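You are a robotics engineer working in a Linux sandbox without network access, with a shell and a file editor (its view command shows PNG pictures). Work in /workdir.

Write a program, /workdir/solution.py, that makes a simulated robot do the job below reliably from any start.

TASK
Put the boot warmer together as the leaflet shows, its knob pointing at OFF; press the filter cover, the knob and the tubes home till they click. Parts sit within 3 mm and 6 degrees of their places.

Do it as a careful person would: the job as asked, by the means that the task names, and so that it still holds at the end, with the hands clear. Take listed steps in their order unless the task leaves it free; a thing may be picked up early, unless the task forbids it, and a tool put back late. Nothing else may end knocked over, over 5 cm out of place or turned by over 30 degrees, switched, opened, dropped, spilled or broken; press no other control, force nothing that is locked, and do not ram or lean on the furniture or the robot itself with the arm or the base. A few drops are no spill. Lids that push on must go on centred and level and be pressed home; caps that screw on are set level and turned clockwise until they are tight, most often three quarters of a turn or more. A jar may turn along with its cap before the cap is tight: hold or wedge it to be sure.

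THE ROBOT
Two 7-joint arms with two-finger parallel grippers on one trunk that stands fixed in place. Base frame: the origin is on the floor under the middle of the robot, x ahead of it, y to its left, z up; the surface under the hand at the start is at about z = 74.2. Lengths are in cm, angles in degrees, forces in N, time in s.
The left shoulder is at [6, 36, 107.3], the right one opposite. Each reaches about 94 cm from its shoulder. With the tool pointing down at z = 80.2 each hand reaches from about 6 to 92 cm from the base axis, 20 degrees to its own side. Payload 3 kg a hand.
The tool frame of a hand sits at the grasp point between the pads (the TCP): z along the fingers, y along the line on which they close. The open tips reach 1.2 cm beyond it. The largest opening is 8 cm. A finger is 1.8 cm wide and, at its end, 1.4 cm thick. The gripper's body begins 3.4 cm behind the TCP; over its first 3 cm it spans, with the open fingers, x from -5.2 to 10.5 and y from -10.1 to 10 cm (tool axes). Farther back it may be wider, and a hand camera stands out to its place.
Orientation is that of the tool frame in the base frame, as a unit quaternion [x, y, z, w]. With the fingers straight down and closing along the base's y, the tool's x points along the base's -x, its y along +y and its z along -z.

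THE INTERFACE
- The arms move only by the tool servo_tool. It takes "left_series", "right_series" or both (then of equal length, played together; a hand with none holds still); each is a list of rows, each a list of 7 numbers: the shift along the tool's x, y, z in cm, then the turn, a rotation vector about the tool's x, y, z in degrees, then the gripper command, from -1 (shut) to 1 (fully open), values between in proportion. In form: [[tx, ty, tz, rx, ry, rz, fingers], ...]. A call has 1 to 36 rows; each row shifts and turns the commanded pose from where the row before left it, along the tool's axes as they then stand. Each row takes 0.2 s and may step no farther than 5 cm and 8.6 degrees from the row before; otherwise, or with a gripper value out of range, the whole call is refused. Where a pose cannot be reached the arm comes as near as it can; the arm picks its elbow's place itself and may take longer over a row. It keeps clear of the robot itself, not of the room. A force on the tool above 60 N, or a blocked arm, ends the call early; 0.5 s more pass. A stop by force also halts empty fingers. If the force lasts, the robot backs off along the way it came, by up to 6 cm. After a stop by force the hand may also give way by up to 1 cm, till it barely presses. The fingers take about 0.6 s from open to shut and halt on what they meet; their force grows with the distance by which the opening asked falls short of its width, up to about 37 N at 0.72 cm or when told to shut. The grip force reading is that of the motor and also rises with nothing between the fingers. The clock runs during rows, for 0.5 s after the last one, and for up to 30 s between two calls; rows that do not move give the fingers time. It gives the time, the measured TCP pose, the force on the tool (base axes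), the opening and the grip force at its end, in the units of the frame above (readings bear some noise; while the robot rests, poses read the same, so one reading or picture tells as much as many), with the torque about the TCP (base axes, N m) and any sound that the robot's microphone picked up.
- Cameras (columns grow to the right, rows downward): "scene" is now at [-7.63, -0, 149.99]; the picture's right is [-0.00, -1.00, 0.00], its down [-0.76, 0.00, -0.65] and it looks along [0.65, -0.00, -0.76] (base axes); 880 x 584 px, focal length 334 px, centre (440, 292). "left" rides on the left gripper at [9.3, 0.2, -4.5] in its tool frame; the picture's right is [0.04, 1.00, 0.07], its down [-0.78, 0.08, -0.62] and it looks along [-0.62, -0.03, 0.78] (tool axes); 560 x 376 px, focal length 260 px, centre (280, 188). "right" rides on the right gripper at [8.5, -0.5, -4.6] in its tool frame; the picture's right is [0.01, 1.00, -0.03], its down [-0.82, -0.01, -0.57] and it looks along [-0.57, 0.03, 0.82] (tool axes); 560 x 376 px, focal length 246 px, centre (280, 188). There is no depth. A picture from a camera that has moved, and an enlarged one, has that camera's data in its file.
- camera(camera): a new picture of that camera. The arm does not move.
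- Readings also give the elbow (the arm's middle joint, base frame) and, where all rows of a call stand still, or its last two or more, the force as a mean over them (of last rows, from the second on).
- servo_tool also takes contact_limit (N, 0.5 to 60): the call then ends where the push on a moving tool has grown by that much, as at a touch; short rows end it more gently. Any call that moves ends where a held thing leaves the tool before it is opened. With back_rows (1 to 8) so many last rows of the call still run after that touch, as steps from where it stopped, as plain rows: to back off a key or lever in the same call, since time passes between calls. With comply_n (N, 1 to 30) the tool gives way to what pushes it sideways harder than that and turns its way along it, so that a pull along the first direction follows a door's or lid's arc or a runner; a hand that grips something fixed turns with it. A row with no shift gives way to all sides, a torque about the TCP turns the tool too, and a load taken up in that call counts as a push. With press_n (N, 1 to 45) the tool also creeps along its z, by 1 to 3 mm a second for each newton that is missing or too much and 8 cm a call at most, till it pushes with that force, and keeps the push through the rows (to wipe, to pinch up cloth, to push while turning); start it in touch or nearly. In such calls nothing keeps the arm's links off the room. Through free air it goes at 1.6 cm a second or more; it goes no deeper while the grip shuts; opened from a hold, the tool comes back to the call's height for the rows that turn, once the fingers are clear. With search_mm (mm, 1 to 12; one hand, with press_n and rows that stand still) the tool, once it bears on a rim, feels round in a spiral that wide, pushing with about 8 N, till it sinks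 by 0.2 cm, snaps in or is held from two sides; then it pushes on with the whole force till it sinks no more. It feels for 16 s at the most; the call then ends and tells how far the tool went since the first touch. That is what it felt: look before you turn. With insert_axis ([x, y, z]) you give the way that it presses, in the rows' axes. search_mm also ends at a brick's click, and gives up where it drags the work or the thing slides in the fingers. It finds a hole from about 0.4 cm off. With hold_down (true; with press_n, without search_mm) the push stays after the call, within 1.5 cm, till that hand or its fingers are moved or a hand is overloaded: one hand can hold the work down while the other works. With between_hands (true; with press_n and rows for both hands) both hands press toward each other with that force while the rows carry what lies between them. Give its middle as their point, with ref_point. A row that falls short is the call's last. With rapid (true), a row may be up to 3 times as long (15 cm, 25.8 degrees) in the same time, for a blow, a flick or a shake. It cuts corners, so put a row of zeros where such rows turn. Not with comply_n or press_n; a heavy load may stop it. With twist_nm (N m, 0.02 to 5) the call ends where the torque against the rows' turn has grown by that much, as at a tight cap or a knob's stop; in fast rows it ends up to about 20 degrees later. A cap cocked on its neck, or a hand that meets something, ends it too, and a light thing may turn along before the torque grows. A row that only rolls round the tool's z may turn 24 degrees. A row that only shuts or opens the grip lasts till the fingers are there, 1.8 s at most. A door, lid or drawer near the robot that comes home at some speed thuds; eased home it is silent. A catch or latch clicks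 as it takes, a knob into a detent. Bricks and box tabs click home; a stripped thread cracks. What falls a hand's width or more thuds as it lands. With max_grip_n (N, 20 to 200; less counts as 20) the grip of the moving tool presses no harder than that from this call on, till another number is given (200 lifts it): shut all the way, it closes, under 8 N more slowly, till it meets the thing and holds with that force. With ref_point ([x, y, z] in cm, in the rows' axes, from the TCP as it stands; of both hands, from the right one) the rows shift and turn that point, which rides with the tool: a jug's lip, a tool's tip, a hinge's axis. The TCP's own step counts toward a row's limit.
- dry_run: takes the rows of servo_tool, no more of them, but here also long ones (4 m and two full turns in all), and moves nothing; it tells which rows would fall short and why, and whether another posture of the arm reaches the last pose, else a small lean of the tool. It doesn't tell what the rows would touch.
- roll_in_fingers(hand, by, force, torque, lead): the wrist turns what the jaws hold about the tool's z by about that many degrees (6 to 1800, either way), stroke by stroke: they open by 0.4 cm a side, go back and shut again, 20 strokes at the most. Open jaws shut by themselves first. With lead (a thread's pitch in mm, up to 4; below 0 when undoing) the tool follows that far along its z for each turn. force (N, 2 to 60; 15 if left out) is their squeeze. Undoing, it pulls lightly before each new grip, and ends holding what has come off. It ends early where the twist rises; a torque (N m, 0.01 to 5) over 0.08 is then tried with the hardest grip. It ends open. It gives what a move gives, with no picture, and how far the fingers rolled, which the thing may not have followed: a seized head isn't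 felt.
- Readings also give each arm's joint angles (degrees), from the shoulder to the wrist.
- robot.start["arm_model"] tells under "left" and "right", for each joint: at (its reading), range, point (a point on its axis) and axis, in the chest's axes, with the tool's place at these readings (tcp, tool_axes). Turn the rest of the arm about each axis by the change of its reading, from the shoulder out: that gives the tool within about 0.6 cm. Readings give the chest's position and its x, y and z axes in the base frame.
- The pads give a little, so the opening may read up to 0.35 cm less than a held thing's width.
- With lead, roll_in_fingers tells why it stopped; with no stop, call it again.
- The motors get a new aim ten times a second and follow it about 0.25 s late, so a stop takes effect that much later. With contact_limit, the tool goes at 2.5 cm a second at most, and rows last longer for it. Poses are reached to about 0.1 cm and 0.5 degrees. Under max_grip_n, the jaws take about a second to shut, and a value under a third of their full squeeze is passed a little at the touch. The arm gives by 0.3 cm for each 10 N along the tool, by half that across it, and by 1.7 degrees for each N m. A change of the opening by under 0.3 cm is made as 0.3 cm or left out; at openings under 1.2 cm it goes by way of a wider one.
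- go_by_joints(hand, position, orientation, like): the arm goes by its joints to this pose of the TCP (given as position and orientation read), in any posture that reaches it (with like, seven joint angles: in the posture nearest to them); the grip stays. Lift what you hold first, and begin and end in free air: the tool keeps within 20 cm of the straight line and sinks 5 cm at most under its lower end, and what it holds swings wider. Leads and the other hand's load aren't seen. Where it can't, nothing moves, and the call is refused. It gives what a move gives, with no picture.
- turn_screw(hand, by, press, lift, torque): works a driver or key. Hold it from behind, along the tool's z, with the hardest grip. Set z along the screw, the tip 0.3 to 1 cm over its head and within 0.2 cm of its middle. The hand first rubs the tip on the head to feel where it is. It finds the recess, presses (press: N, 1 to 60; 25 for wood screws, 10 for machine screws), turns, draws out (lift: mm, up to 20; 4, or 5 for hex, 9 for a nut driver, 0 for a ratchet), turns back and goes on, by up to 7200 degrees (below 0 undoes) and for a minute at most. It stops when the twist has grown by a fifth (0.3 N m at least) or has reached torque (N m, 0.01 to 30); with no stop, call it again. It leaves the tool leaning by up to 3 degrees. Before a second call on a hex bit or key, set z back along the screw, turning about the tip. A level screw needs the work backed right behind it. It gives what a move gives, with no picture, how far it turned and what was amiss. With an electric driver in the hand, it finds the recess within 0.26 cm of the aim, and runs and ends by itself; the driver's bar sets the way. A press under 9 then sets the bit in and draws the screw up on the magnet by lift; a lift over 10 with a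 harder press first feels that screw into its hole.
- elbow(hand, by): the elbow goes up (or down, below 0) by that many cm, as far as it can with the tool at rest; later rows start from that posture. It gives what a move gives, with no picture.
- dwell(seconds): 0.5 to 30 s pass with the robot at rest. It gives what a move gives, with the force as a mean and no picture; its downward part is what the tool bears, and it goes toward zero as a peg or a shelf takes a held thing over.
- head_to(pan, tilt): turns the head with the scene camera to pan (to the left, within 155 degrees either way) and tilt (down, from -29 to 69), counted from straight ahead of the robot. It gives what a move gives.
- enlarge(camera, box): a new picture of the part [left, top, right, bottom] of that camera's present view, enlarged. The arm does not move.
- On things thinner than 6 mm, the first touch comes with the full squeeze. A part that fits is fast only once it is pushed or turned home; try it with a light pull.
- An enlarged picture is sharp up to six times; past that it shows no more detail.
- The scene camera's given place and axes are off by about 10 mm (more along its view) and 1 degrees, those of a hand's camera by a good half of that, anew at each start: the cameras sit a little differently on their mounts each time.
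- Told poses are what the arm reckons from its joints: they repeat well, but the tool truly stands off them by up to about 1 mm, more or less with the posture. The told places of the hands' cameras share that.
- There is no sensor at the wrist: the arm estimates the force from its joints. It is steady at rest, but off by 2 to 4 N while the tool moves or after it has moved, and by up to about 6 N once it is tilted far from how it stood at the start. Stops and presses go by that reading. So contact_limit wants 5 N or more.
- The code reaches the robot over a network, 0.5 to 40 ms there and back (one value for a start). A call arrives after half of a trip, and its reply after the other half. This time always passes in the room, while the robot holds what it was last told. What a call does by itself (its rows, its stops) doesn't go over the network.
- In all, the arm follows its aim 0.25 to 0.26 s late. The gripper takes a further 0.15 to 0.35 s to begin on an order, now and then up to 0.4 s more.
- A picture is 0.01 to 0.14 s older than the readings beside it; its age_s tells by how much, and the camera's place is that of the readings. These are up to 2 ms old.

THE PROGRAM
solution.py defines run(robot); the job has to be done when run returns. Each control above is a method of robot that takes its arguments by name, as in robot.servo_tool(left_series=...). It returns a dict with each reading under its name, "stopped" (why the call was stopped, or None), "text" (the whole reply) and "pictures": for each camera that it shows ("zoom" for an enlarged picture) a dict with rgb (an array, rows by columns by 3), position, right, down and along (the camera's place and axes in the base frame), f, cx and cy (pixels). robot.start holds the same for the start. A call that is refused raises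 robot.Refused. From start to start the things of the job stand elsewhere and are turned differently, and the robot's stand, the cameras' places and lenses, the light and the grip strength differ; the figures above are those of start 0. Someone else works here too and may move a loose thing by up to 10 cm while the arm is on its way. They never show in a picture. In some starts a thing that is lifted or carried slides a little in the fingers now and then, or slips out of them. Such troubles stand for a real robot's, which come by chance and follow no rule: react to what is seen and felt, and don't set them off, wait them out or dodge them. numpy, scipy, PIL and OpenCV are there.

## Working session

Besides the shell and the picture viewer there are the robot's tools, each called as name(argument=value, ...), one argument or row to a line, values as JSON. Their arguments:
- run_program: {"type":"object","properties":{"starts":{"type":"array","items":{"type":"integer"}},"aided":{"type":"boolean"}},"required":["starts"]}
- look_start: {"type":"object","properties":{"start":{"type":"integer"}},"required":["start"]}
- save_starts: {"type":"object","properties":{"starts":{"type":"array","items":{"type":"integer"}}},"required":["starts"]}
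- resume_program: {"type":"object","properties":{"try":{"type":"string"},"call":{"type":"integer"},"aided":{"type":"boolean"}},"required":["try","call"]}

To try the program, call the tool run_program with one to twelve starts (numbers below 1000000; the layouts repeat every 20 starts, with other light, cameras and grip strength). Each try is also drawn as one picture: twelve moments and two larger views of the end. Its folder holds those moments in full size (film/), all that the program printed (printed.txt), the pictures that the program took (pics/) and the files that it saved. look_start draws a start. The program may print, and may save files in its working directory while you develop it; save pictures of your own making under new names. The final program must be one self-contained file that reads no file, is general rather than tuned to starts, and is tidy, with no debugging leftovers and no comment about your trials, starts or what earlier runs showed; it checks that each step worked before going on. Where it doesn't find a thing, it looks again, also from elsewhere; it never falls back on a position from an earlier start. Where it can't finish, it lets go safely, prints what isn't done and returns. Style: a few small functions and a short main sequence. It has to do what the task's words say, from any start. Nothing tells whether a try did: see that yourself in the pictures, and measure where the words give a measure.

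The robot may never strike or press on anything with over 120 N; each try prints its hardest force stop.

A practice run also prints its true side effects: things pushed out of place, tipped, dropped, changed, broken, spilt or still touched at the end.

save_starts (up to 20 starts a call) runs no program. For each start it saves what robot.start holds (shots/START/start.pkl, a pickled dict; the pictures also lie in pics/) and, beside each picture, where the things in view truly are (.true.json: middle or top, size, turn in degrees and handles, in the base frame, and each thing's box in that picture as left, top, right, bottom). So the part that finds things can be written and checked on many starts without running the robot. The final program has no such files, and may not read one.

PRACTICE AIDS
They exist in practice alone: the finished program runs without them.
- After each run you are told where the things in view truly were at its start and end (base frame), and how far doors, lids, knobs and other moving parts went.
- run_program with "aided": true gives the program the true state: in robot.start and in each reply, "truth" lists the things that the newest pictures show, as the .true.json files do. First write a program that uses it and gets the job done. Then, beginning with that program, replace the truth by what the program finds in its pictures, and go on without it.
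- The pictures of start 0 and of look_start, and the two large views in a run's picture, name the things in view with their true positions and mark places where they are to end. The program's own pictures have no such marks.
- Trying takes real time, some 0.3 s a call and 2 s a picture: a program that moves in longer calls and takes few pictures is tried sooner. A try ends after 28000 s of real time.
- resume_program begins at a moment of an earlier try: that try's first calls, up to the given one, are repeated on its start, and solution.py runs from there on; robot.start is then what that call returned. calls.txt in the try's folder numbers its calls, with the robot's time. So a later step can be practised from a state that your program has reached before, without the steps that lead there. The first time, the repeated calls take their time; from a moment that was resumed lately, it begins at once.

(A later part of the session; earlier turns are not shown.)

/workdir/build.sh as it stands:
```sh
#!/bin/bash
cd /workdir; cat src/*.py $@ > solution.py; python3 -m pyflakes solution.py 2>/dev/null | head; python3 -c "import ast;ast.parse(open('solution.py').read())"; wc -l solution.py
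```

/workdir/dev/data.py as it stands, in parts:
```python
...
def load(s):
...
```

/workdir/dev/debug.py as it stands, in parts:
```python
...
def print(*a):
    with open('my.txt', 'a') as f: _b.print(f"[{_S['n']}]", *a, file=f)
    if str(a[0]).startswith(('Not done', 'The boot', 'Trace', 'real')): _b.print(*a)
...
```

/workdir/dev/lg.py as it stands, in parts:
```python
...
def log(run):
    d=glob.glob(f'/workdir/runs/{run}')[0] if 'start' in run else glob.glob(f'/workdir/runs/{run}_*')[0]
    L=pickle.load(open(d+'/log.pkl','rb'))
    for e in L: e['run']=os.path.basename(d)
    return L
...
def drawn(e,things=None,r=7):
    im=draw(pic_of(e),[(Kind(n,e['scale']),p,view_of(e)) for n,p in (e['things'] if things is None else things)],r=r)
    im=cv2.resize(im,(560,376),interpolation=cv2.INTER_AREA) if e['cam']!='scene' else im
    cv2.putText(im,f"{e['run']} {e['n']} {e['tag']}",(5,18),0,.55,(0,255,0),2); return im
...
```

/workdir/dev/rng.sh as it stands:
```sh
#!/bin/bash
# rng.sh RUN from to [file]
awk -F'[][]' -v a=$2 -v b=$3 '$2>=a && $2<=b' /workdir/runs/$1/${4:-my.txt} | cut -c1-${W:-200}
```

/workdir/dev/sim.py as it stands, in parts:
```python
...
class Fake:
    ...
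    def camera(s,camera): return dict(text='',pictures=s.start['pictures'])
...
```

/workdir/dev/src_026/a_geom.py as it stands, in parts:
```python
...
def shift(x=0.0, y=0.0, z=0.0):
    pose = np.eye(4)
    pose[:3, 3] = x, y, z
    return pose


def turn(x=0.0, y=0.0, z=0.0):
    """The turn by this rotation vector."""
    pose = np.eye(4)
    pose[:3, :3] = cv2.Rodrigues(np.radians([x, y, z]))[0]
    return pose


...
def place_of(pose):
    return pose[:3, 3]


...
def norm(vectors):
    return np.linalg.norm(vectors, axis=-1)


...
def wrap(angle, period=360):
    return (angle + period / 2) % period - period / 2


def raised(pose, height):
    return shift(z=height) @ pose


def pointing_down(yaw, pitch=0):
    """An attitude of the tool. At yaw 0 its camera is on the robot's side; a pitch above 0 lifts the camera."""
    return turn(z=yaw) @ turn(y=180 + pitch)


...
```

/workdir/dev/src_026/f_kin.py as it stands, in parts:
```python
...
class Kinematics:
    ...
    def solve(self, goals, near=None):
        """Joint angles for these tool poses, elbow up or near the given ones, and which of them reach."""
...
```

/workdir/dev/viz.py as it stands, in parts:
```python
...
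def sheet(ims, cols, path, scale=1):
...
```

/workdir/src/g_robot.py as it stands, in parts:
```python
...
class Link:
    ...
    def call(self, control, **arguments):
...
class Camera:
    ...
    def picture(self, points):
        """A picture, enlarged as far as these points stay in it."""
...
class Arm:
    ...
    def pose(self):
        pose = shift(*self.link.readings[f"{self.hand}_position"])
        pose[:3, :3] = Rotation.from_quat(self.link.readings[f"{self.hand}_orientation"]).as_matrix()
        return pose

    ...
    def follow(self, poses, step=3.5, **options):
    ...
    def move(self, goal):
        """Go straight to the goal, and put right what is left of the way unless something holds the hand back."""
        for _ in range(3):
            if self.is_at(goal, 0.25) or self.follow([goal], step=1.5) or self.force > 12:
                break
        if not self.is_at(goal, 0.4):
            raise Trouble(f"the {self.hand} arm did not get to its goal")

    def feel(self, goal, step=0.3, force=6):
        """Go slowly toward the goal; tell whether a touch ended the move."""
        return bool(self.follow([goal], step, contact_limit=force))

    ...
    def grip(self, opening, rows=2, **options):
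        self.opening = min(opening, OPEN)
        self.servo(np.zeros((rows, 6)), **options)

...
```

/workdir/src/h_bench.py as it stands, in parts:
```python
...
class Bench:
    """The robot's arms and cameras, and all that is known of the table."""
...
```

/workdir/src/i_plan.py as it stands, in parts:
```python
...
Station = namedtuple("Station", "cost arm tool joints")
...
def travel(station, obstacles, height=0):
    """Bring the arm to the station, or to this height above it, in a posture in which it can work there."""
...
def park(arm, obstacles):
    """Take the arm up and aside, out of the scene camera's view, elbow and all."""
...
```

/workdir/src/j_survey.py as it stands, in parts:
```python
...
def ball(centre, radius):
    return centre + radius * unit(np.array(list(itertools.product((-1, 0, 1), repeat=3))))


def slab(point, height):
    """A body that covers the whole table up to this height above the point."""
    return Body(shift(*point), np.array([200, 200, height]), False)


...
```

```bash
cd /workdir; dev/sum.sh 032 | cut -c1-330
```

```text
== 032_start80
<40 missing [felt]> 54:felL0 
 69 LANDED felt missing [([-5.4, 4.4, 7.6], 0)] !86 no felt is to be seen. !105 no felt is to be seen. !124 no felt is to be seen. !145 no felt is to be seen. !165 no felt is to be seen. !186 no felt is to be seen. !207 no felt is to be seen. !226 no felt is to be seen. 229 Not done: a felt is not fitted; a cover is not fitted; 
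== 032_start81
46:felL0 
 65 LANDED felt  [([-7.4, -12.8, 0.9], 180)] 65:felL0 (78 servo_tool l {} stopped in row 2 (left hand): the held thing left the tool []) 86:felR0 (99 servo_tool r {} stopped in row 3 (right hand): the held thing left the tool []) 105:felL7 (119 servo_tool l {} stopped in row 3 (left hand): the held thing left the tool []) 127:fe
== 032_start85
51:felR0 
 68 LANDED felt  [([-5.9, 10.1, 0.8], 0)] 68:knoL0>away 81:nozL15>away !100 no way was found to take the felt. !105 no way was found to take the felt. !109 no way was found to take the felt. !113 no way was found to take the felt. !118 no way was found to take the felt. !122 no way was found to take the felt. 124 Not done: a fel
== 032_start87
<49 bad [knob err [-0.67 -0.19  0.16]]> 50:felL30 ok 69:covL0 
 82 LANDED cover  [([-15.3, -4.1, 0.9], 180)] 82:covL15 !85 the cover lies otherwise than it was seen. 88:nozR0>away !106 no way was found to take the cover. !111 no way was found to take the cover. !116 no way was found to take the cover. !123 no way was found to take the cover. !127 no way was found to take the cover. !131 no 
== 032_start89
46:felR0 
 63 LANDED felt  [([-4.2, 18.5, 0.9], 0)] 63:felR0 !75 the felt does not sit well in the fingers. 79:felL0 ok 99:covL0 
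 113 LANDED cover  []  ok 126:knoR0 
 139 LANDED knob  [([2.4, -15.1, 0.9], 0)] 139:knoR0 srch  ok 166:tubR45  ok 203:tubR45 <219 bad [cup err [0.57 0.51 0.07]]> 
 219 LANDED tube  [([-17.3, 6.7, 1.8], 90)] 219:tubR45  ok 254:cupL0 
 276 LANDED cup  [([4.2, 11.8, 0.8], 0), ([-19.6, 0.2, 0.8], 0)] 276:cupL0 ok 293:cupL15 
 312 LANDED cup  [([-2.9, 17.0, 0.8], 0)] 312:cupL0 ok 327:nozL0 ok 342:nozL0 ok 360 The boot warmer is put together. 361 VERDICT [] clicks 4 361 real 779 s, cpu 135
== 032_start90
47:felR0 
 62 LANDED felt  [([-10.0, -15.3, 0.9], 180)] 62:nozL0>away 75:felR0 !87 the felt does not sit well in the fingers. 91:felR0 (99 servo_tool r {} stopped in row 3 (right hand): the held thing left the tool []) !105 the felt does not sit well in the fingers. 109:felR0 (121 servo_tool r {} stopped in row 3 (right hand): the held th
== 032_start91
49:felR0 
 64 LANDED felt  [([4.3, 20.8, 0.9], 0)] 64:felR0 ok 84:covL15 
 99 LANDED cover  [([11.1, 10.3, 1.1], 0)] 99:covL15 srch  ok 129:knoR0 
 142 LANDED knob  [([9.8, 17.5, 0.9], 0)] 142:knoR0  ok 169:tubR45 
 184 LANDED tube  [([-10.0, -14.1, 1.7], 90), ([-2.8, 27.1, 1.7], 90)] 184:tubR15  ok 223:tubL0 
 237 LANDED tube  []  ok 250:cupR0 ok 267:cupR15 
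 285 LANDED cup  [([-6.3, 17.5, 0.8], 0)] 285:cupR15  !308 the cup does not sit right. !326 no way was found to take the cup. ok 337:nozR0 
 351 LANDED nozzle  [([17.4, -13.0, 3.4], 0), ([16.8, 19.3, 2.0], 93)] 351:nozR0 ok 367:nozR45 !369 the nozzle lies otherwise than it was seen. 372:nozR45 <385 missing [nozzle]> 
 385 LANDED nozzle missing [([-45.1, -63.1, -72.1], 94)] !401 no nozzle is to be seen. !420 no nozzle is to be seen. !441 no nozzle is to be seen. !462 no nozzle is to be seen. !481 no nozzle is to be seen. !501 no nozzle is to be seen. !521 no nozzle is to be seen. 524 Not done: a nozzle is not fitted. 525 VERDICT ['nozzle 11.7
== 032_start96
47:felR0 !62 the felt does not sit well in the fingers. 66:felR0 <82 missing [felt]> 
 82 LANDED felt missing [([-8.3, -4.1, 6.2], 13)] 84:felL0 ok 106:covR0 srch  ok 134:knoR0 srch  ok 162:tubR45 <176 missing [tube]> 
 176 LANDED tube missing [([-97.6, -60.0, -72.4], 90), ([19.7, 6.5, 1.6], 90)] 179:tubR0>away !181 the tube is not where it was seen. 197:tubR45 (203 servo_tool r {} stopped in row 5 (right hand): the held thing left the tool []) <208 missing [tube] bad [tube err [-18.92  55.34  74.06]]> 211:tubL0>away !215 the tube lies otherwi
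```

```bash
cd /workdir; cat > dev/e13.py <<'EOF'


def run(robot):
    import pickle
    b = Bench(robot); L, R = b.arms; log = []
    obs = [slab(np.array([60, 0, 74]), 17)]
    def go(arm, goal): travel(Station(0, arm, goal, arm.kinematics.solve([goal])[0][0]), obs)
    park(L, obs); park(R, obs)
    T = b.link.call('camera', camera='scene')['truth']; t0 = t = [t for t in T if t['name'] == 'felt filter'][0]
    S = sum([t for t in T if 'base' in t['name']][0]['size'][:2]) / 32; z = t['foot_top_z'][0]
    arm = L if t['centre'][1] > 0 else R
    def look():
        pic = arm.camera.picture(ball(place_of(arm.pose), 4)); pic = dict(pic, rgb=cv2.imencode('.png', pic['rgb'])[1])
        u = [u for u in b.link.readings['truth'] if u['name'] == 'felt filter'] or [u for u in b.link.call('camera', camera=arm.hand)['truth'] if u['name'] == 'felt filter']
        return dict(u[0], pic=pic, tool=arm.pose, w=arm.width, force=b.link.readings[arm.hand + '_gripper_force'])
    at = lambda t, h, yaw, dx=0, pitch=0: shift(*t['centre'][:2], z + h) @ turn(z=wrap(t['yaw'] - t0['yaw'], 180) + wrap(t0['yaw'] + yaw, 180)) @ shift(dx) @ pointing_down(0, pitch)
    go(arm, at(t, 8, 0))
    try:
      for yaw, dx, pitch, stages in CASES:
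        W = (4.7 if yaw else 3.14) * S; arm.opening = W + 1.2
        h = np.abs(turn(y=pitch)[2, :3]) @ [0.9, 0, 1.2]
        g, g0 = at(t, h, yaw, dx, pitch), at(t0, h, yaw, dx, pitch); ws = []
        arm.move(raised(g, 3)); arm.follow([raised(g, .5)], .8); arm.feel(raised(g, -0.4), step=.15); tips = arm.pose[2, 3] - g[2, 3]
        for sq in stages: arm.grip(W - sq, rows=5); ws.append(round(arm.width - W, 2))
        u0 = look()
        arm.follow([raised(g, 1.5)], .4); u = v = look()
        if u['centre'][2] - t['centre'][2] > 0.7:
            arm.follow([raised(g, 3), shift(-3, 3, 3) @ g @ turn(z=25), raised(g0, 3)]); b.link.call('dwell', seconds=6); v = look()
            if v['centre'][2] - t['centre'][2] > 2: arm.follow([raised(g0, 0.5)], .6)
        arm.grip(W + 0.45); arm.move(raised(arm.pose, 2.8)); arm.grip(W + 1.2); t2 = look()
        print(yaw, dx, pitch, f'tips {tips:.2f}', *ws, [(round(x['centre'][2] - t['centre'][2], 1), x['tilt']) for x in (u0, u, v, t2)])
        log.append(dict(u0=u0, u=u)); t = t2
        if abs(t['tilt']) < 170: break
    finally: pickle.dump(log, open('log.pkl', 'wb'))


CASES = [(yaw, dx, 0, st) for yaw, dx in ((0, 0.35), (90, 0)) for st in [(-.3, .08), (-.25, .17), (-.2, .27), (-.2, .13, .5), (-.2, .3, .8), (-.2, .3, .8, 1.3)]]
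EOF
./build.sh dev/e13.py
```

```text
1938 solution.py
```

resume_program(
  try="032_start90",
  call=74,
  aided=true,
)

```text
start 90: the program ran to its end; ended at 419 s after 161 calls; force stops 0; side effects: none; picture: runs/033_start90/film.png
truly, at the start (base frame, cm): boot warmer base middle [58.7, 2.0, 78.9], turned -81.0 degrees; felt filter middle [43.7, 14.3, 75.9], turned -158.0 degrees; drip cup middle [62.9, -24.3, 75.8], turned -117.0 degrees; nozzle middle [65.1, 21.7, 78.8], turned 94.0 degrees; drip cup middle [38.1, -23.0, 75.8], turned 81.0 degrees; nozzle middle [41.9, 4.7, 78.8], turned 89.0 degrees; filter cover middle [53.7, 20.5, 76.2], turned -73.0 degrees; timer knob middle [49.2, -18.0, 75.9], turned -71.0 degrees; air tube middle [48.8, 31.5, 76.9], turned -83.0 degrees; air tube middle [62.5, -17.0, 82.9], turned 38.0 degrees; worn sole brush middle [60.0, 41.3, 77.0], turned -102.0 degrees; boot scraper middle [63.1, 58.3, 79.7], turned -93.0 degrees; thumb nut middle [53.5, 58.9, 78.3], turned -93.0 degrees; new sole brush middle [63.1, 58.3, 77.8], turned -93.0 degrees; thumb nut middle [72.7, 57.8, 78.3], turned -93.0 degrees
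truly, at the end (base frame, cm): boot warmer base middle [58.7, 2.0, 78.9], turned -81.0 degrees; felt filter middle [43.2, 8.4, 75.9], turned -36.0 degrees; drip cup middle [62.9, -24.3, 75.8], turned -117.0 degrees; nozzle middle [65.1, 21.7, 78.8], turned 94.0 degrees; drip cup middle [38.1, -23.0, 75.8], turned 81.0 degrees; nozzle middle [74.6, 28.0, 78.8], turned 86.0 degrees; filter cover middle [53.7, 20.5, 76.2], turned -73.0 degrees; timer knob middle [49.2, -18.0, 75.9], turned -71.0 degrees; air tube middle [48.8, 31.5, 76.9], turned -83.0 degrees; air tube middle [62.5, -17.0, 82.9], turned 38.0 degrees; worn sole brush middle [60.0, 41.3, 77.0], turned -102.0 degrees; leaflet middle [86.0, -2.7, 88.3], turned -84.0 degrees
0 0.35 0 tips 0.10 0.43 0.04 [(0.0, 180), (0.0, 178), (0.0, 178), (0.0, 180)]
0 0.35 0 tips 0.10 0.25 0.0 [(0.0, 180), (0.6, 180), (0.6, 180), (0.0, 180)]
0 0.35 0 tips 0.08 0.18 0.0 [(0.0, 180), (0.6, 179), (0.6, 179), (0.0, 180)]
0 0.35 0 tips 0.10 0.22 0.0 -0.07 [(0.1, 180), (0.7, 179), (0.7, 179), (0.0, 180)]
0 0.35 0 tips 0.12 0.25 0.0 0.0 [(0.0, 180), (0.6, 155), (0.6, 155), (0.0, 180)]
0 0.35 0 tips 0.08 0.18 0.0 -0.21 -0.21 [(0.2, 180), (0.4, 179), (0.4, 179), (0.0, 180)]
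90 0 0 tips 0.80 0.29 0.0 [(0.0, 180), (0.2, 180), (0.2, 180), (0.0, 180)]
90 0 0 tips 0.71 0.29 0.0 [(0.0, 178), (0.4, 178), (0.4, 178), (0.0, 180)]
90 0 0 tips 0.69 0.18 0.0 [(0.0, 180), (0.4, 180), (0.4, 180), (0.0, 180)]
90 0 0 tips 0.64 0.18 0.0 -0.04 [(0.1, 173), (0.6, 144), (0.6, 144), (0.0, 180)]
90 0 0 tips 0.75 0.18 0.0 0.0 [(0.0, 180), (0.5, 180), (0.5, 180), (0.0, 180)]
90 0 0 tips 0.73 0.36 0.0 0.0 0.0 [(0.0, 178), (0.8, 107), (0.0, 180), (0.0, 180)]
```

```bash
cd /workdir; python3 - <<'EOF'
s=open('dev/e13.py').read()
s=s.replace("> 0.7:","> 0.1:").replace("for x in (u0, u, v, t2)])","for x in (u, v, t2)], round(u['w'] - W, 2), round(v['w'] - W, 2))").replace("dict(u0=u0, u=u)","dict(u0=u, u=v)").replace("u0 = look()","pass")
s=s.replace("for yaw, dx, pitch, stages in CASES:","for yaw, dx, pitch, up, stages in CASES:").replace("; tips = arm.pose","; arm.follow([raised(arm.pose, up)]); tips = arm.pose")
s=s[:s.index('CASES = ')]+"CASES = [(0, dx, 0, up, st) for dx, up in ((0.35, 0), (0, 0), (0.35, 0.25), (0.35, 0.5)) for st in [(-.3, .12), (-.25, .2), (-.2, .3)]]\n"
open('dev/e13.py','w').write(s)
EOF
./build.sh dev/e13.py
```

```text
1938 solution.py
```

resume_program(
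  try="032_start90",
  call=74,
  aided=true,
)

```text
start 90: the program ran to its end; ended at 505 s after 187 calls; force stops 0; side effects: none; picture: runs/034_start90/film.png
truly, at the start (base frame, cm): boot warmer base middle [58.7, 2.0, 78.9], turned -81.0 degrees; felt filter middle [43.7, 14.3, 75.9], turned -158.0 degrees; drip cup middle [62.9, -24.3, 75.8], turned -117.0 degrees; nozzle middle [65.1, 21.7, 78.8], turned 94.0 degrees; drip cup middle [38.1, -23.0, 75.8], turned 81.0 degrees; nozzle middle [41.9, 4.7, 78.8], turned 89.0 degrees; filter cover middle [53.7, 20.5, 76.2], turned -73.0 degrees; timer knob middle [49.2, -18.0, 75.9], turned -71.0 degrees; air tube middle [48.8, 31.5, 76.9], turned -83.0 degrees; air tube middle [62.5, -17.0, 82.9], turned 38.0 degrees; worn sole brush middle [60.0, 41.3, 77.0], turned -102.0 degrees; boot scraper middle [63.1, 58.3, 79.7], turned -93.0 degrees; thumb nut middle [53.5, 58.9, 78.3], turned -93.0 degrees; new sole brush middle [63.1, 58.3, 77.8], turned -93.0 degrees; thumb nut middle [72.7, 57.8, 78.3], turned -93.0 degrees
truly, at the end (base frame, cm): boot warmer base middle [58.7, 2.0, 78.9], turned -81.0 degrees; felt filter middle [40.7, 10.4, 75.9], turned -31.0 degrees; drip cup middle [62.9, -24.3, 75.8], turned -117.0 degrees; nozzle middle [65.1, 21.7, 78.8], turned 94.0 degrees; drip cup middle [38.1, -23.0, 75.8], turned 81.0 degrees; nozzle middle [74.6, 28.0, 78.8], turned 86.0 degrees; filter cover middle [53.7, 20.5, 76.2], turned -73.0 degrees; timer knob middle [49.2, -18.0, 75.9], turned -71.0 degrees; air tube middle [48.8, 31.5, 76.9], turned -83.0 degrees; air tube middle [62.5, -17.0, 82.9], turned 38.0 degrees; worn sole brush middle [60.0, 41.3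, 77.0], turned -102.0 degrees; leaflet middle [86.0, -2.7, 88.3], turned -84.0 degrees
0 0.35 0 tips 0.09 0.43 0.0 [(0.7, 180), (2.6, 180), (0.0, 180)] -0.18 -0.18
0 0.35 0 tips 0.10 0.4 0.0 [(0.6, 180), (2.5, 180), (0.0, 180)] -0.29 -0.29
0 0.35 0 tips 0.09 0.22 0.0 [(0.7, 180), (2.5, 180), (0.0, 180)] -0.32 -0.32
0 0 0 tips 0.09 0.25 0.0 [(0.9, 180), (2.6, 180), (0.0, 180)] -0.14 -0.14
0 0 0 tips 0.09 0.25 0.0 [(0.5, 180), (2.5, 180), (0.0, 180)] -0.32 -0.32
0 0 0 tips 0.08 0.07 0.0 [(0.0, 178), (0.0, 178), (0.0, 180)] 0.69 0.69
0 0.35 0 tips 0.30 0.29 0.0 [(0.1, 178), (0.1, 178), (0.0, 180)] -0.07 -0.07
0 0.35 0 tips 0.33 0.29 0.0 [(0.6, 180), (2.3, 180), (0.0, 180)] -0.29 -0.29
0 0.35 0 tips 0.28 0.15 0.0 [(0.5, 180), (0.0, 180), (0.0, 180)] -0.5 -0.18
0 0.35 0 tips 0.56 0.33 0.0 [(0.6, 180), (2.1, 180), (0.0, 180)] -0.18 -0.18
0 0.35 0 tips 0.52 0.25 0.0 [(0.5, 180), (2.0, 179), (0.0, 180)] -0.29 -0.29
0 0.35 0 tips 0.52 0.11 0.0 [(0.3, 180), (0.0, 180), (0.0, 180)] -0.5 -0.18
```

```bash
cd /workdir/dev; python3 - <<'EOF'
from lg import *
ims=[]
for e in pickle.load(open('/workdir/runs/034_start90/log.pkl','rb'))[:6]:
  for k in ('u0','u'):
    ims.append(cv2.resize(cv2.imdecode(e[k]['pic']['rgb'],1),(250,168),interpolation=cv2.INTER_AREA))
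sheet(ims,4,'/tmp/v.png')
EOF
```

```text
(no output)
```

View /tmp/v.png

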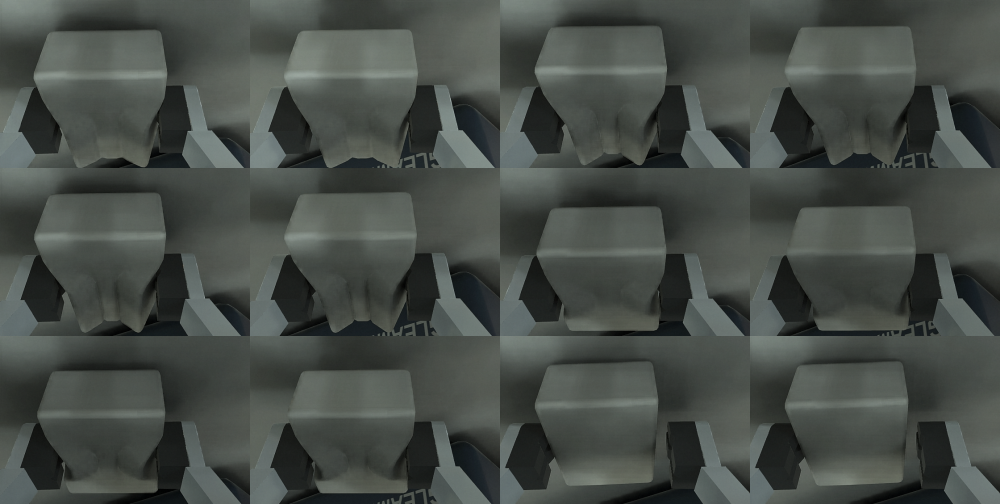

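```bash
cd /workdir; cat > dev/e14.py <<'EOF'


def run(robot):
    np.set_printoptions(precision=1, suppress=True)
    b = Bench(robot); L, R = b.arms
    obs = [slab(np.array([60, 0, 74]), 17)]
    def go(arm, goal): travel(Station(0, arm, goal, arm.kinematics.solve([goal])[0][0]), obs)
    park(L, obs); park(R, obs)
    T = b.link.call('camera', camera='scene')['truth']
    for name in ('felt filter', 'filter cover', 'timer knob', 'drip cup'):
        t = min([t for t in T if t['name'] == name], key=lambda t: t['centre'][0]); arm = L if t['centre'][1] > 0 else R
        at = lambda t, h: shift(*t['centre'][:2], t['foot_top_z'][1] + 1.2 + h) @ pointing_down(wrap(t['yaw'] + 90, 180) if 'filter' in name else 0)
        arm.opening = 0.0 if name in ('timer knob', 'drip cup') else 1.3
        go(arm, at(t, 6)); out = []
        for force, way in ((3, (0, 3, 0)), (5, (0, -3, 0)), (8, (-3, 0, 0)), (5, (3, 0, 0))):
            arm.move(at(t, 1)); arm.feel(at(t, -1.0), step=.25); p = arm.pose
            arm.follow([shift(*way) @ p], 0.25, press_n=force); q = arm.pose; f = arm.force
            arm.move(raised(arm.pose, 3))
            u = min([u for u in b.link.call('camera', camera=arm.hand)['truth'] if u['name'] == name], key=lambda u: norm(np.subtract(u['centre'], t['centre'])))
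            out.append(f"{force}N hand {place_of(q) - place_of(p)} part {np.subtract(u['centre'], t['centre'])[:2]} {wrap(u['yaw'] - t['yaw']):.0f}"); t = u
        print(name, *out, sep='; ')
        arm.move(raised(arm.pose, 5)); park(arm, obs)
EOF
./build.sh dev/e14.py
```

```text
1923 solution.py
```

run_program(
  starts=[8,12],
  aided=true,
)

```text
start 8: the program ran to its end; ended at 215 s after 116 calls; force stops 0; side effects: none; picture: runs/035_start8/film.png
truly, at the start (base frame, cm): boot warmer base middle [66.8, 10.8, 77.3], turned -88.0 degrees; felt filter middle [51.6, 25.8, 74.5], turned -101.0 degrees; drip cup middle [78.2, 27.8, 74.4], turned 38.0 degrees; nozzle middle [53.4, 16.5, 77.2], turned 136.0 degrees; drip cup middle [51.2, -18.1, 74.4], turned 115.0 degrees; nozzle middle [76.4, -18.5, 77.2], turned -161.0 degrees; filter cover middle [49.0, -4.4, 74.7], turned 0.0 degrees; timer knob middle [67.5, -10.9, 74.5], turned 110.0 degrees; air tube middle [73.8, 37.7, 75.4], turned 75.0 degrees; air tube middle [81.4, 8.2, 75.4], turned -178.0 degrees; worn sole brush middle [57.2, 46.8, 75.6], turned -86.0 degrees; thumb nut middle [56.3, 67.2, 77.0], turned -97.0 degrees; boot scraper middle [65.9, 66.1, 78.3], turned -97.0 degrees
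truly, at the end (base frame, cm): boot warmer base middle [66.8, 10.8, 77.3], turned -88.0 degrees; felt filter middle [49.4, 25.7, 74.5], turned -101.0 degrees; drip cup middle [78.2, 27.8, 74.4], turned 38.0 degrees; nozzle middle [53.6, 16.4, 77.2], turned 136.0 degrees; drip cup middle [51.0, -18.2, 74.4], turned 109.0 degrees; nozzle middle [76.4, -18.5, 77.2], turned -161.0 degrees; filter cover middle [48.4, -5.2, 74.7], turned 0.0 degrees; timer knob middle [67.8, -10.9, 74.5], turned 111.0 degrees; air tube middle [73.8, 37.7, 75.4], turned 75.0 degrees; air tube middle [81.4, 8.2, 75.4], turned -178.0 degrees; worn sole brush middle [57.2, 46.8, 75.6], turned -86.0 degrees; thumb nut middle [56.3, 67.2, 77.0], turned -97.0 degrees
felt filter; 3N hand [ 0.  3. -0.] part [0.1 1.2] 1; 5N hand [-0.1 -3.   0. ] part [ 0.  -1.4] 1; 8N hand [-2.9 -0.  -0. ] part [-2.5  0. ] -3; 5N hand [ 3.1 -0.1  0.1] part [0.2 0.1] 1
filter cover; 3N hand [-0.  3.  0.] part [0.1 1.6] -1; 5N hand [-0.  -2.9  0. ] part [-0.1 -2.4] 1; 8N hand [-2.8  0.  -0. ] part [-2.6  0. ] 0; 5N hand [ 3.1  0.  -0. ] part [2. 0.] 0
timer knob; 3N hand [-0.1  3.  -0. ] part [0. 3.] 1; 5N hand [ 0.1 -3.   0. ] part [ 0.1 -3. ] 0; 8N hand [-2.8 -0.  -0. ] part [-2.8  0. ] 0; 5N hand [ 3.  0. -0.] part [3. 0.] 0
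drip cup; 3N hand [ 0.   3.  -0.2] part [0.  2.4] 0; 5N hand [-0.  -2.9 -0.7] part [-0.1 -2.6] 4; 8N hand [-2.5 -0.  -0.6] part [-2.5  0.1] -3; 5N hand [ 2.8  0.1 -0.7] part [2.4 0. ] -7

start 12: the program crashed; ended at 69 s after 40 calls; force stops 1, the hardest at 72 N; side effects: none; picture: runs/035_start12/film.png
truly, at the start (base frame, cm): boot warmer base middle [65.4, 14.9, 77.5], turned -95.0 degrees; felt filter middle [46.0, 35.6, 74.9], turned -101.0 degrees; drip cup middle [63.4, -13.2, 74.8], turned 150.0 degrees; nozzle middle [55.9, 34.9, 77.5], turned -94.0 degrees; drip cup middle [50.6, -9.4, 74.8], turned -80.0 degrees; nozzle middle [63.9, -2.2, 77.5], turned -18.0 degrees; filter cover middle [81.8, -7.7, 75.1], turned 157.0 degrees; timer knob middle [72.0, 33.6, 74.9], turned -173.0 degrees; air tube middle [71.9, 39.6, 75.7], turned -82.0 degrees; air tube middle [83.3, 4.7, 75.7], turned 169.0 degrees; worn sole brush middle [63.4, 50.4, 76.1], turned -87.0 degrees
truly, at the end (base frame, cm): boot warmer base middle [65.4, 14.9, 77.5], turned -95.0 degrees; felt filter middle [46.6, 35.9, 74.9], turned -98.0 degrees; drip cup middle [63.4, -13.2, 74.8], turned 150.0 degrees; nozzle middle [55.9, 34.9, 77.5], turned -94.0 degrees; drip cup middle [50.6, -9.4, 74.8], turned -80.0 degrees; nozzle middle [63.9, -2.2, 77.5], turned -18.0 degrees; filter cover middle [81.8, -7.7, 75.1], turned 157.0 degrees; timer knob middle [72.0, 33.6, 74.9], turned -173.0 degrees; air tube middle [71.9, 39.6, 75.7], turned -82.0 degrees; air tube middle [83.3, 4.7, 75.7], turned 169.0 degrees; leaflet middle [99.0, 12.4, 87.8], turned -89.0 degrees; thumb nut middle [46.5, 64.2, 77.4], turned -85.0 degrees; boot scraper middle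 [56.1, 65.1, 78.7], turned -85.0 degrees; new sole brush middle [56.1, 65.1, 76.9], turned -85.0 degrees
felt filter; 3N hand [ 0.1  3.  -0. ] part [0.  0.7] -1; 5N hand [-0.  -0.6 -0. ] part [-0.1 -0.2] 1; 8N hand [-2.9  0.1  0. ] part [-1.  -0.1] 2; 5N hand [ 3.  -0.1  0.2] part [ 1.7 -0.1] 1
Traceback (most recent call last):
  File "solution.py", line 1917, in run
    arm.move(at(t, 1)); arm.feel(at(t, -1.0), step=.25); p = arm.pose
    ~~~~~~~~^^^^^^^^^^
  File "solution.py", line 858, in move
    raise Trouble(f"the {self.hand} arm did not get to its goal")
<run_path>.Trouble: the right arm did not get to its goal
```

```bash
cd /workdir/dev; grep -h "sighted" ../runs/032_start{89,91}/my.txt | grep -E "left|right" | cut -c1-130; W=150 ./rng.sh 032_start91 296 337 | grep -v go_by; grep -h "hold" ../runs/032_start{89,96}/my.txt | grep -E "^\[(75|62|5.)\]" | cut -c1-150;  python3 - <<'EOF'
from lg import *
ims=[cv2.resize(drawn(e),(420,282)) for r,ns in (('032_start91',range(300,308)),('032_start89',[72,73]),('032_start96',[58,59,60,62])) for e in log(r) if e['n'] in ns and e['tag'] in ('inspect','hold')]
sheet(ims,3,'/tmp/v.png')
EOF
```

```text
[218]  sighted tube right s0.28 shown 0.70 off [ 0.   -0.46  0.62] [-4.   1.5 -0. ] err [-12.19  -1.75   0.67] tilt 4.3/180
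[268]  sighted cup right s0.00 shown 0.38 off [ 0.    0.02 -0.33] [0.3 0.6 0.3] err [-9.39 -9.27  7.02] tilt 0.6/0
[274]  sighted cup right s0.02 shown 0.33 off [ 0.   -0.06  0.42] [-1.2  1.1 -0.1] err [ 2.76 -8.07  7.77] tilt 1.6/0
[310]  sighted cup right s0.08 shown 0.35 off [ 0.   -0.37  1.03] [-2.4 -0.5 -0.4] err [12.06  0.92  1.08] tilt 2.5/0
[284]  sighted cup right s0.06 shown 0.53 off [ 0.   -0.07  2.41] [0.9 1.8 0.7] err [11.5   2.74  2.4 ] tilt 2.0/0
[306]  sighted cup right s0.87 shown 0.53 off [ 0.    0.64 -0.25] [-2.1  1.  -0.3] err [ 0.06  0.38 -0.26] tilt 2.3/0
[331]  sighted cup right s0.89 shown 0.53 off [ 0.    0.51 -0.17] [-1.8  0.7  1.1] err [ 0.04  0.23 -0.18] tilt 1.9/0
[335]  sighted cup right s0.89 shown 0.53 off [0.   0.2  0.09] [-0.2 -0.2 -0.5] err [ 0.04 -0.08  0.08] tilt 0.3/0
[296]  lowered [0.06 0.   1.01]
[304]  sighted cup scene s0.84 shown 0.12 off [ 0.    0.28 -0.06] [ 0.4  0.4 -0.1] err [ 0.06  0.01 -0.07] tilt 0.6/0
[306]  sighted cup right s0.87 shown 0.53 off [ 0.    0.64 -0.25] [-2.1  1.  -0.3] err [ 0.06  0.38 -0.26] tilt 2.3/0
[308]  inspect False
[308] Setback: the cup does not sit right.
[312] above ['cup']
[312] above ['cup']
[314] above ['cup']
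[317] above ['cup']
[320] above ['cup']
[323] above ['cup']
[326] above []
[326] Setback: no way was found to take the cup.
[329]  sighted cup scene s0.83 shown 0.12 off [ 0.    0.29 -0.05] [ 0.6  0.4 -0.1] err [ 0.04  0.01 -0.06] tilt 0.7/0
[331]  sighted cup right s0.89 shown 0.53 off [ 0.    0.51 -0.17] [-1.8  0.7  1.1] err [ 0.04  0.23 -0.18] tilt 1.9/0
[333]  sighted cup scene s0.83 shown 0.12 off [ 0.    0.29 -0.05] [ 0.5  0.4 -0.2] err [ 0.04  0.01 -0.06] tilt 0.6/0
[335]  sighted cup right s0.89 shown 0.53 off [0.   0.2  0.09] [-0.2 -0.2 -0.5] err [ 0.04 -0.08  0.08] tilt 0.3/0
[337]  inspect True
[337] PICK nozzle right cost 0.0 lean 0 [ 67.7  -29.83  77.84] to seat
[56]  hold s0.59 w 3.39 slid [-0.   -0.01  0.  ] [-1.51  0.03  0.25] err [ 0.12 -0.1  -0.04] tilt 1.4/3 yaw -0.2
[59]  hold s0.00 w 3.24 slid [0. 0. 0.] [0. 0. 0.] err [-0.31 -0.08  0.17] tilt 0.1/1 yaw 0.0
[75]  hold s0.73 w 3.24 slid [-0.01 -0.01 -0.  ] [-1.83 -0.15  0.39] err [-0.24 -0.12  0.11] tilt 1.6/1 yaw -0.3
```

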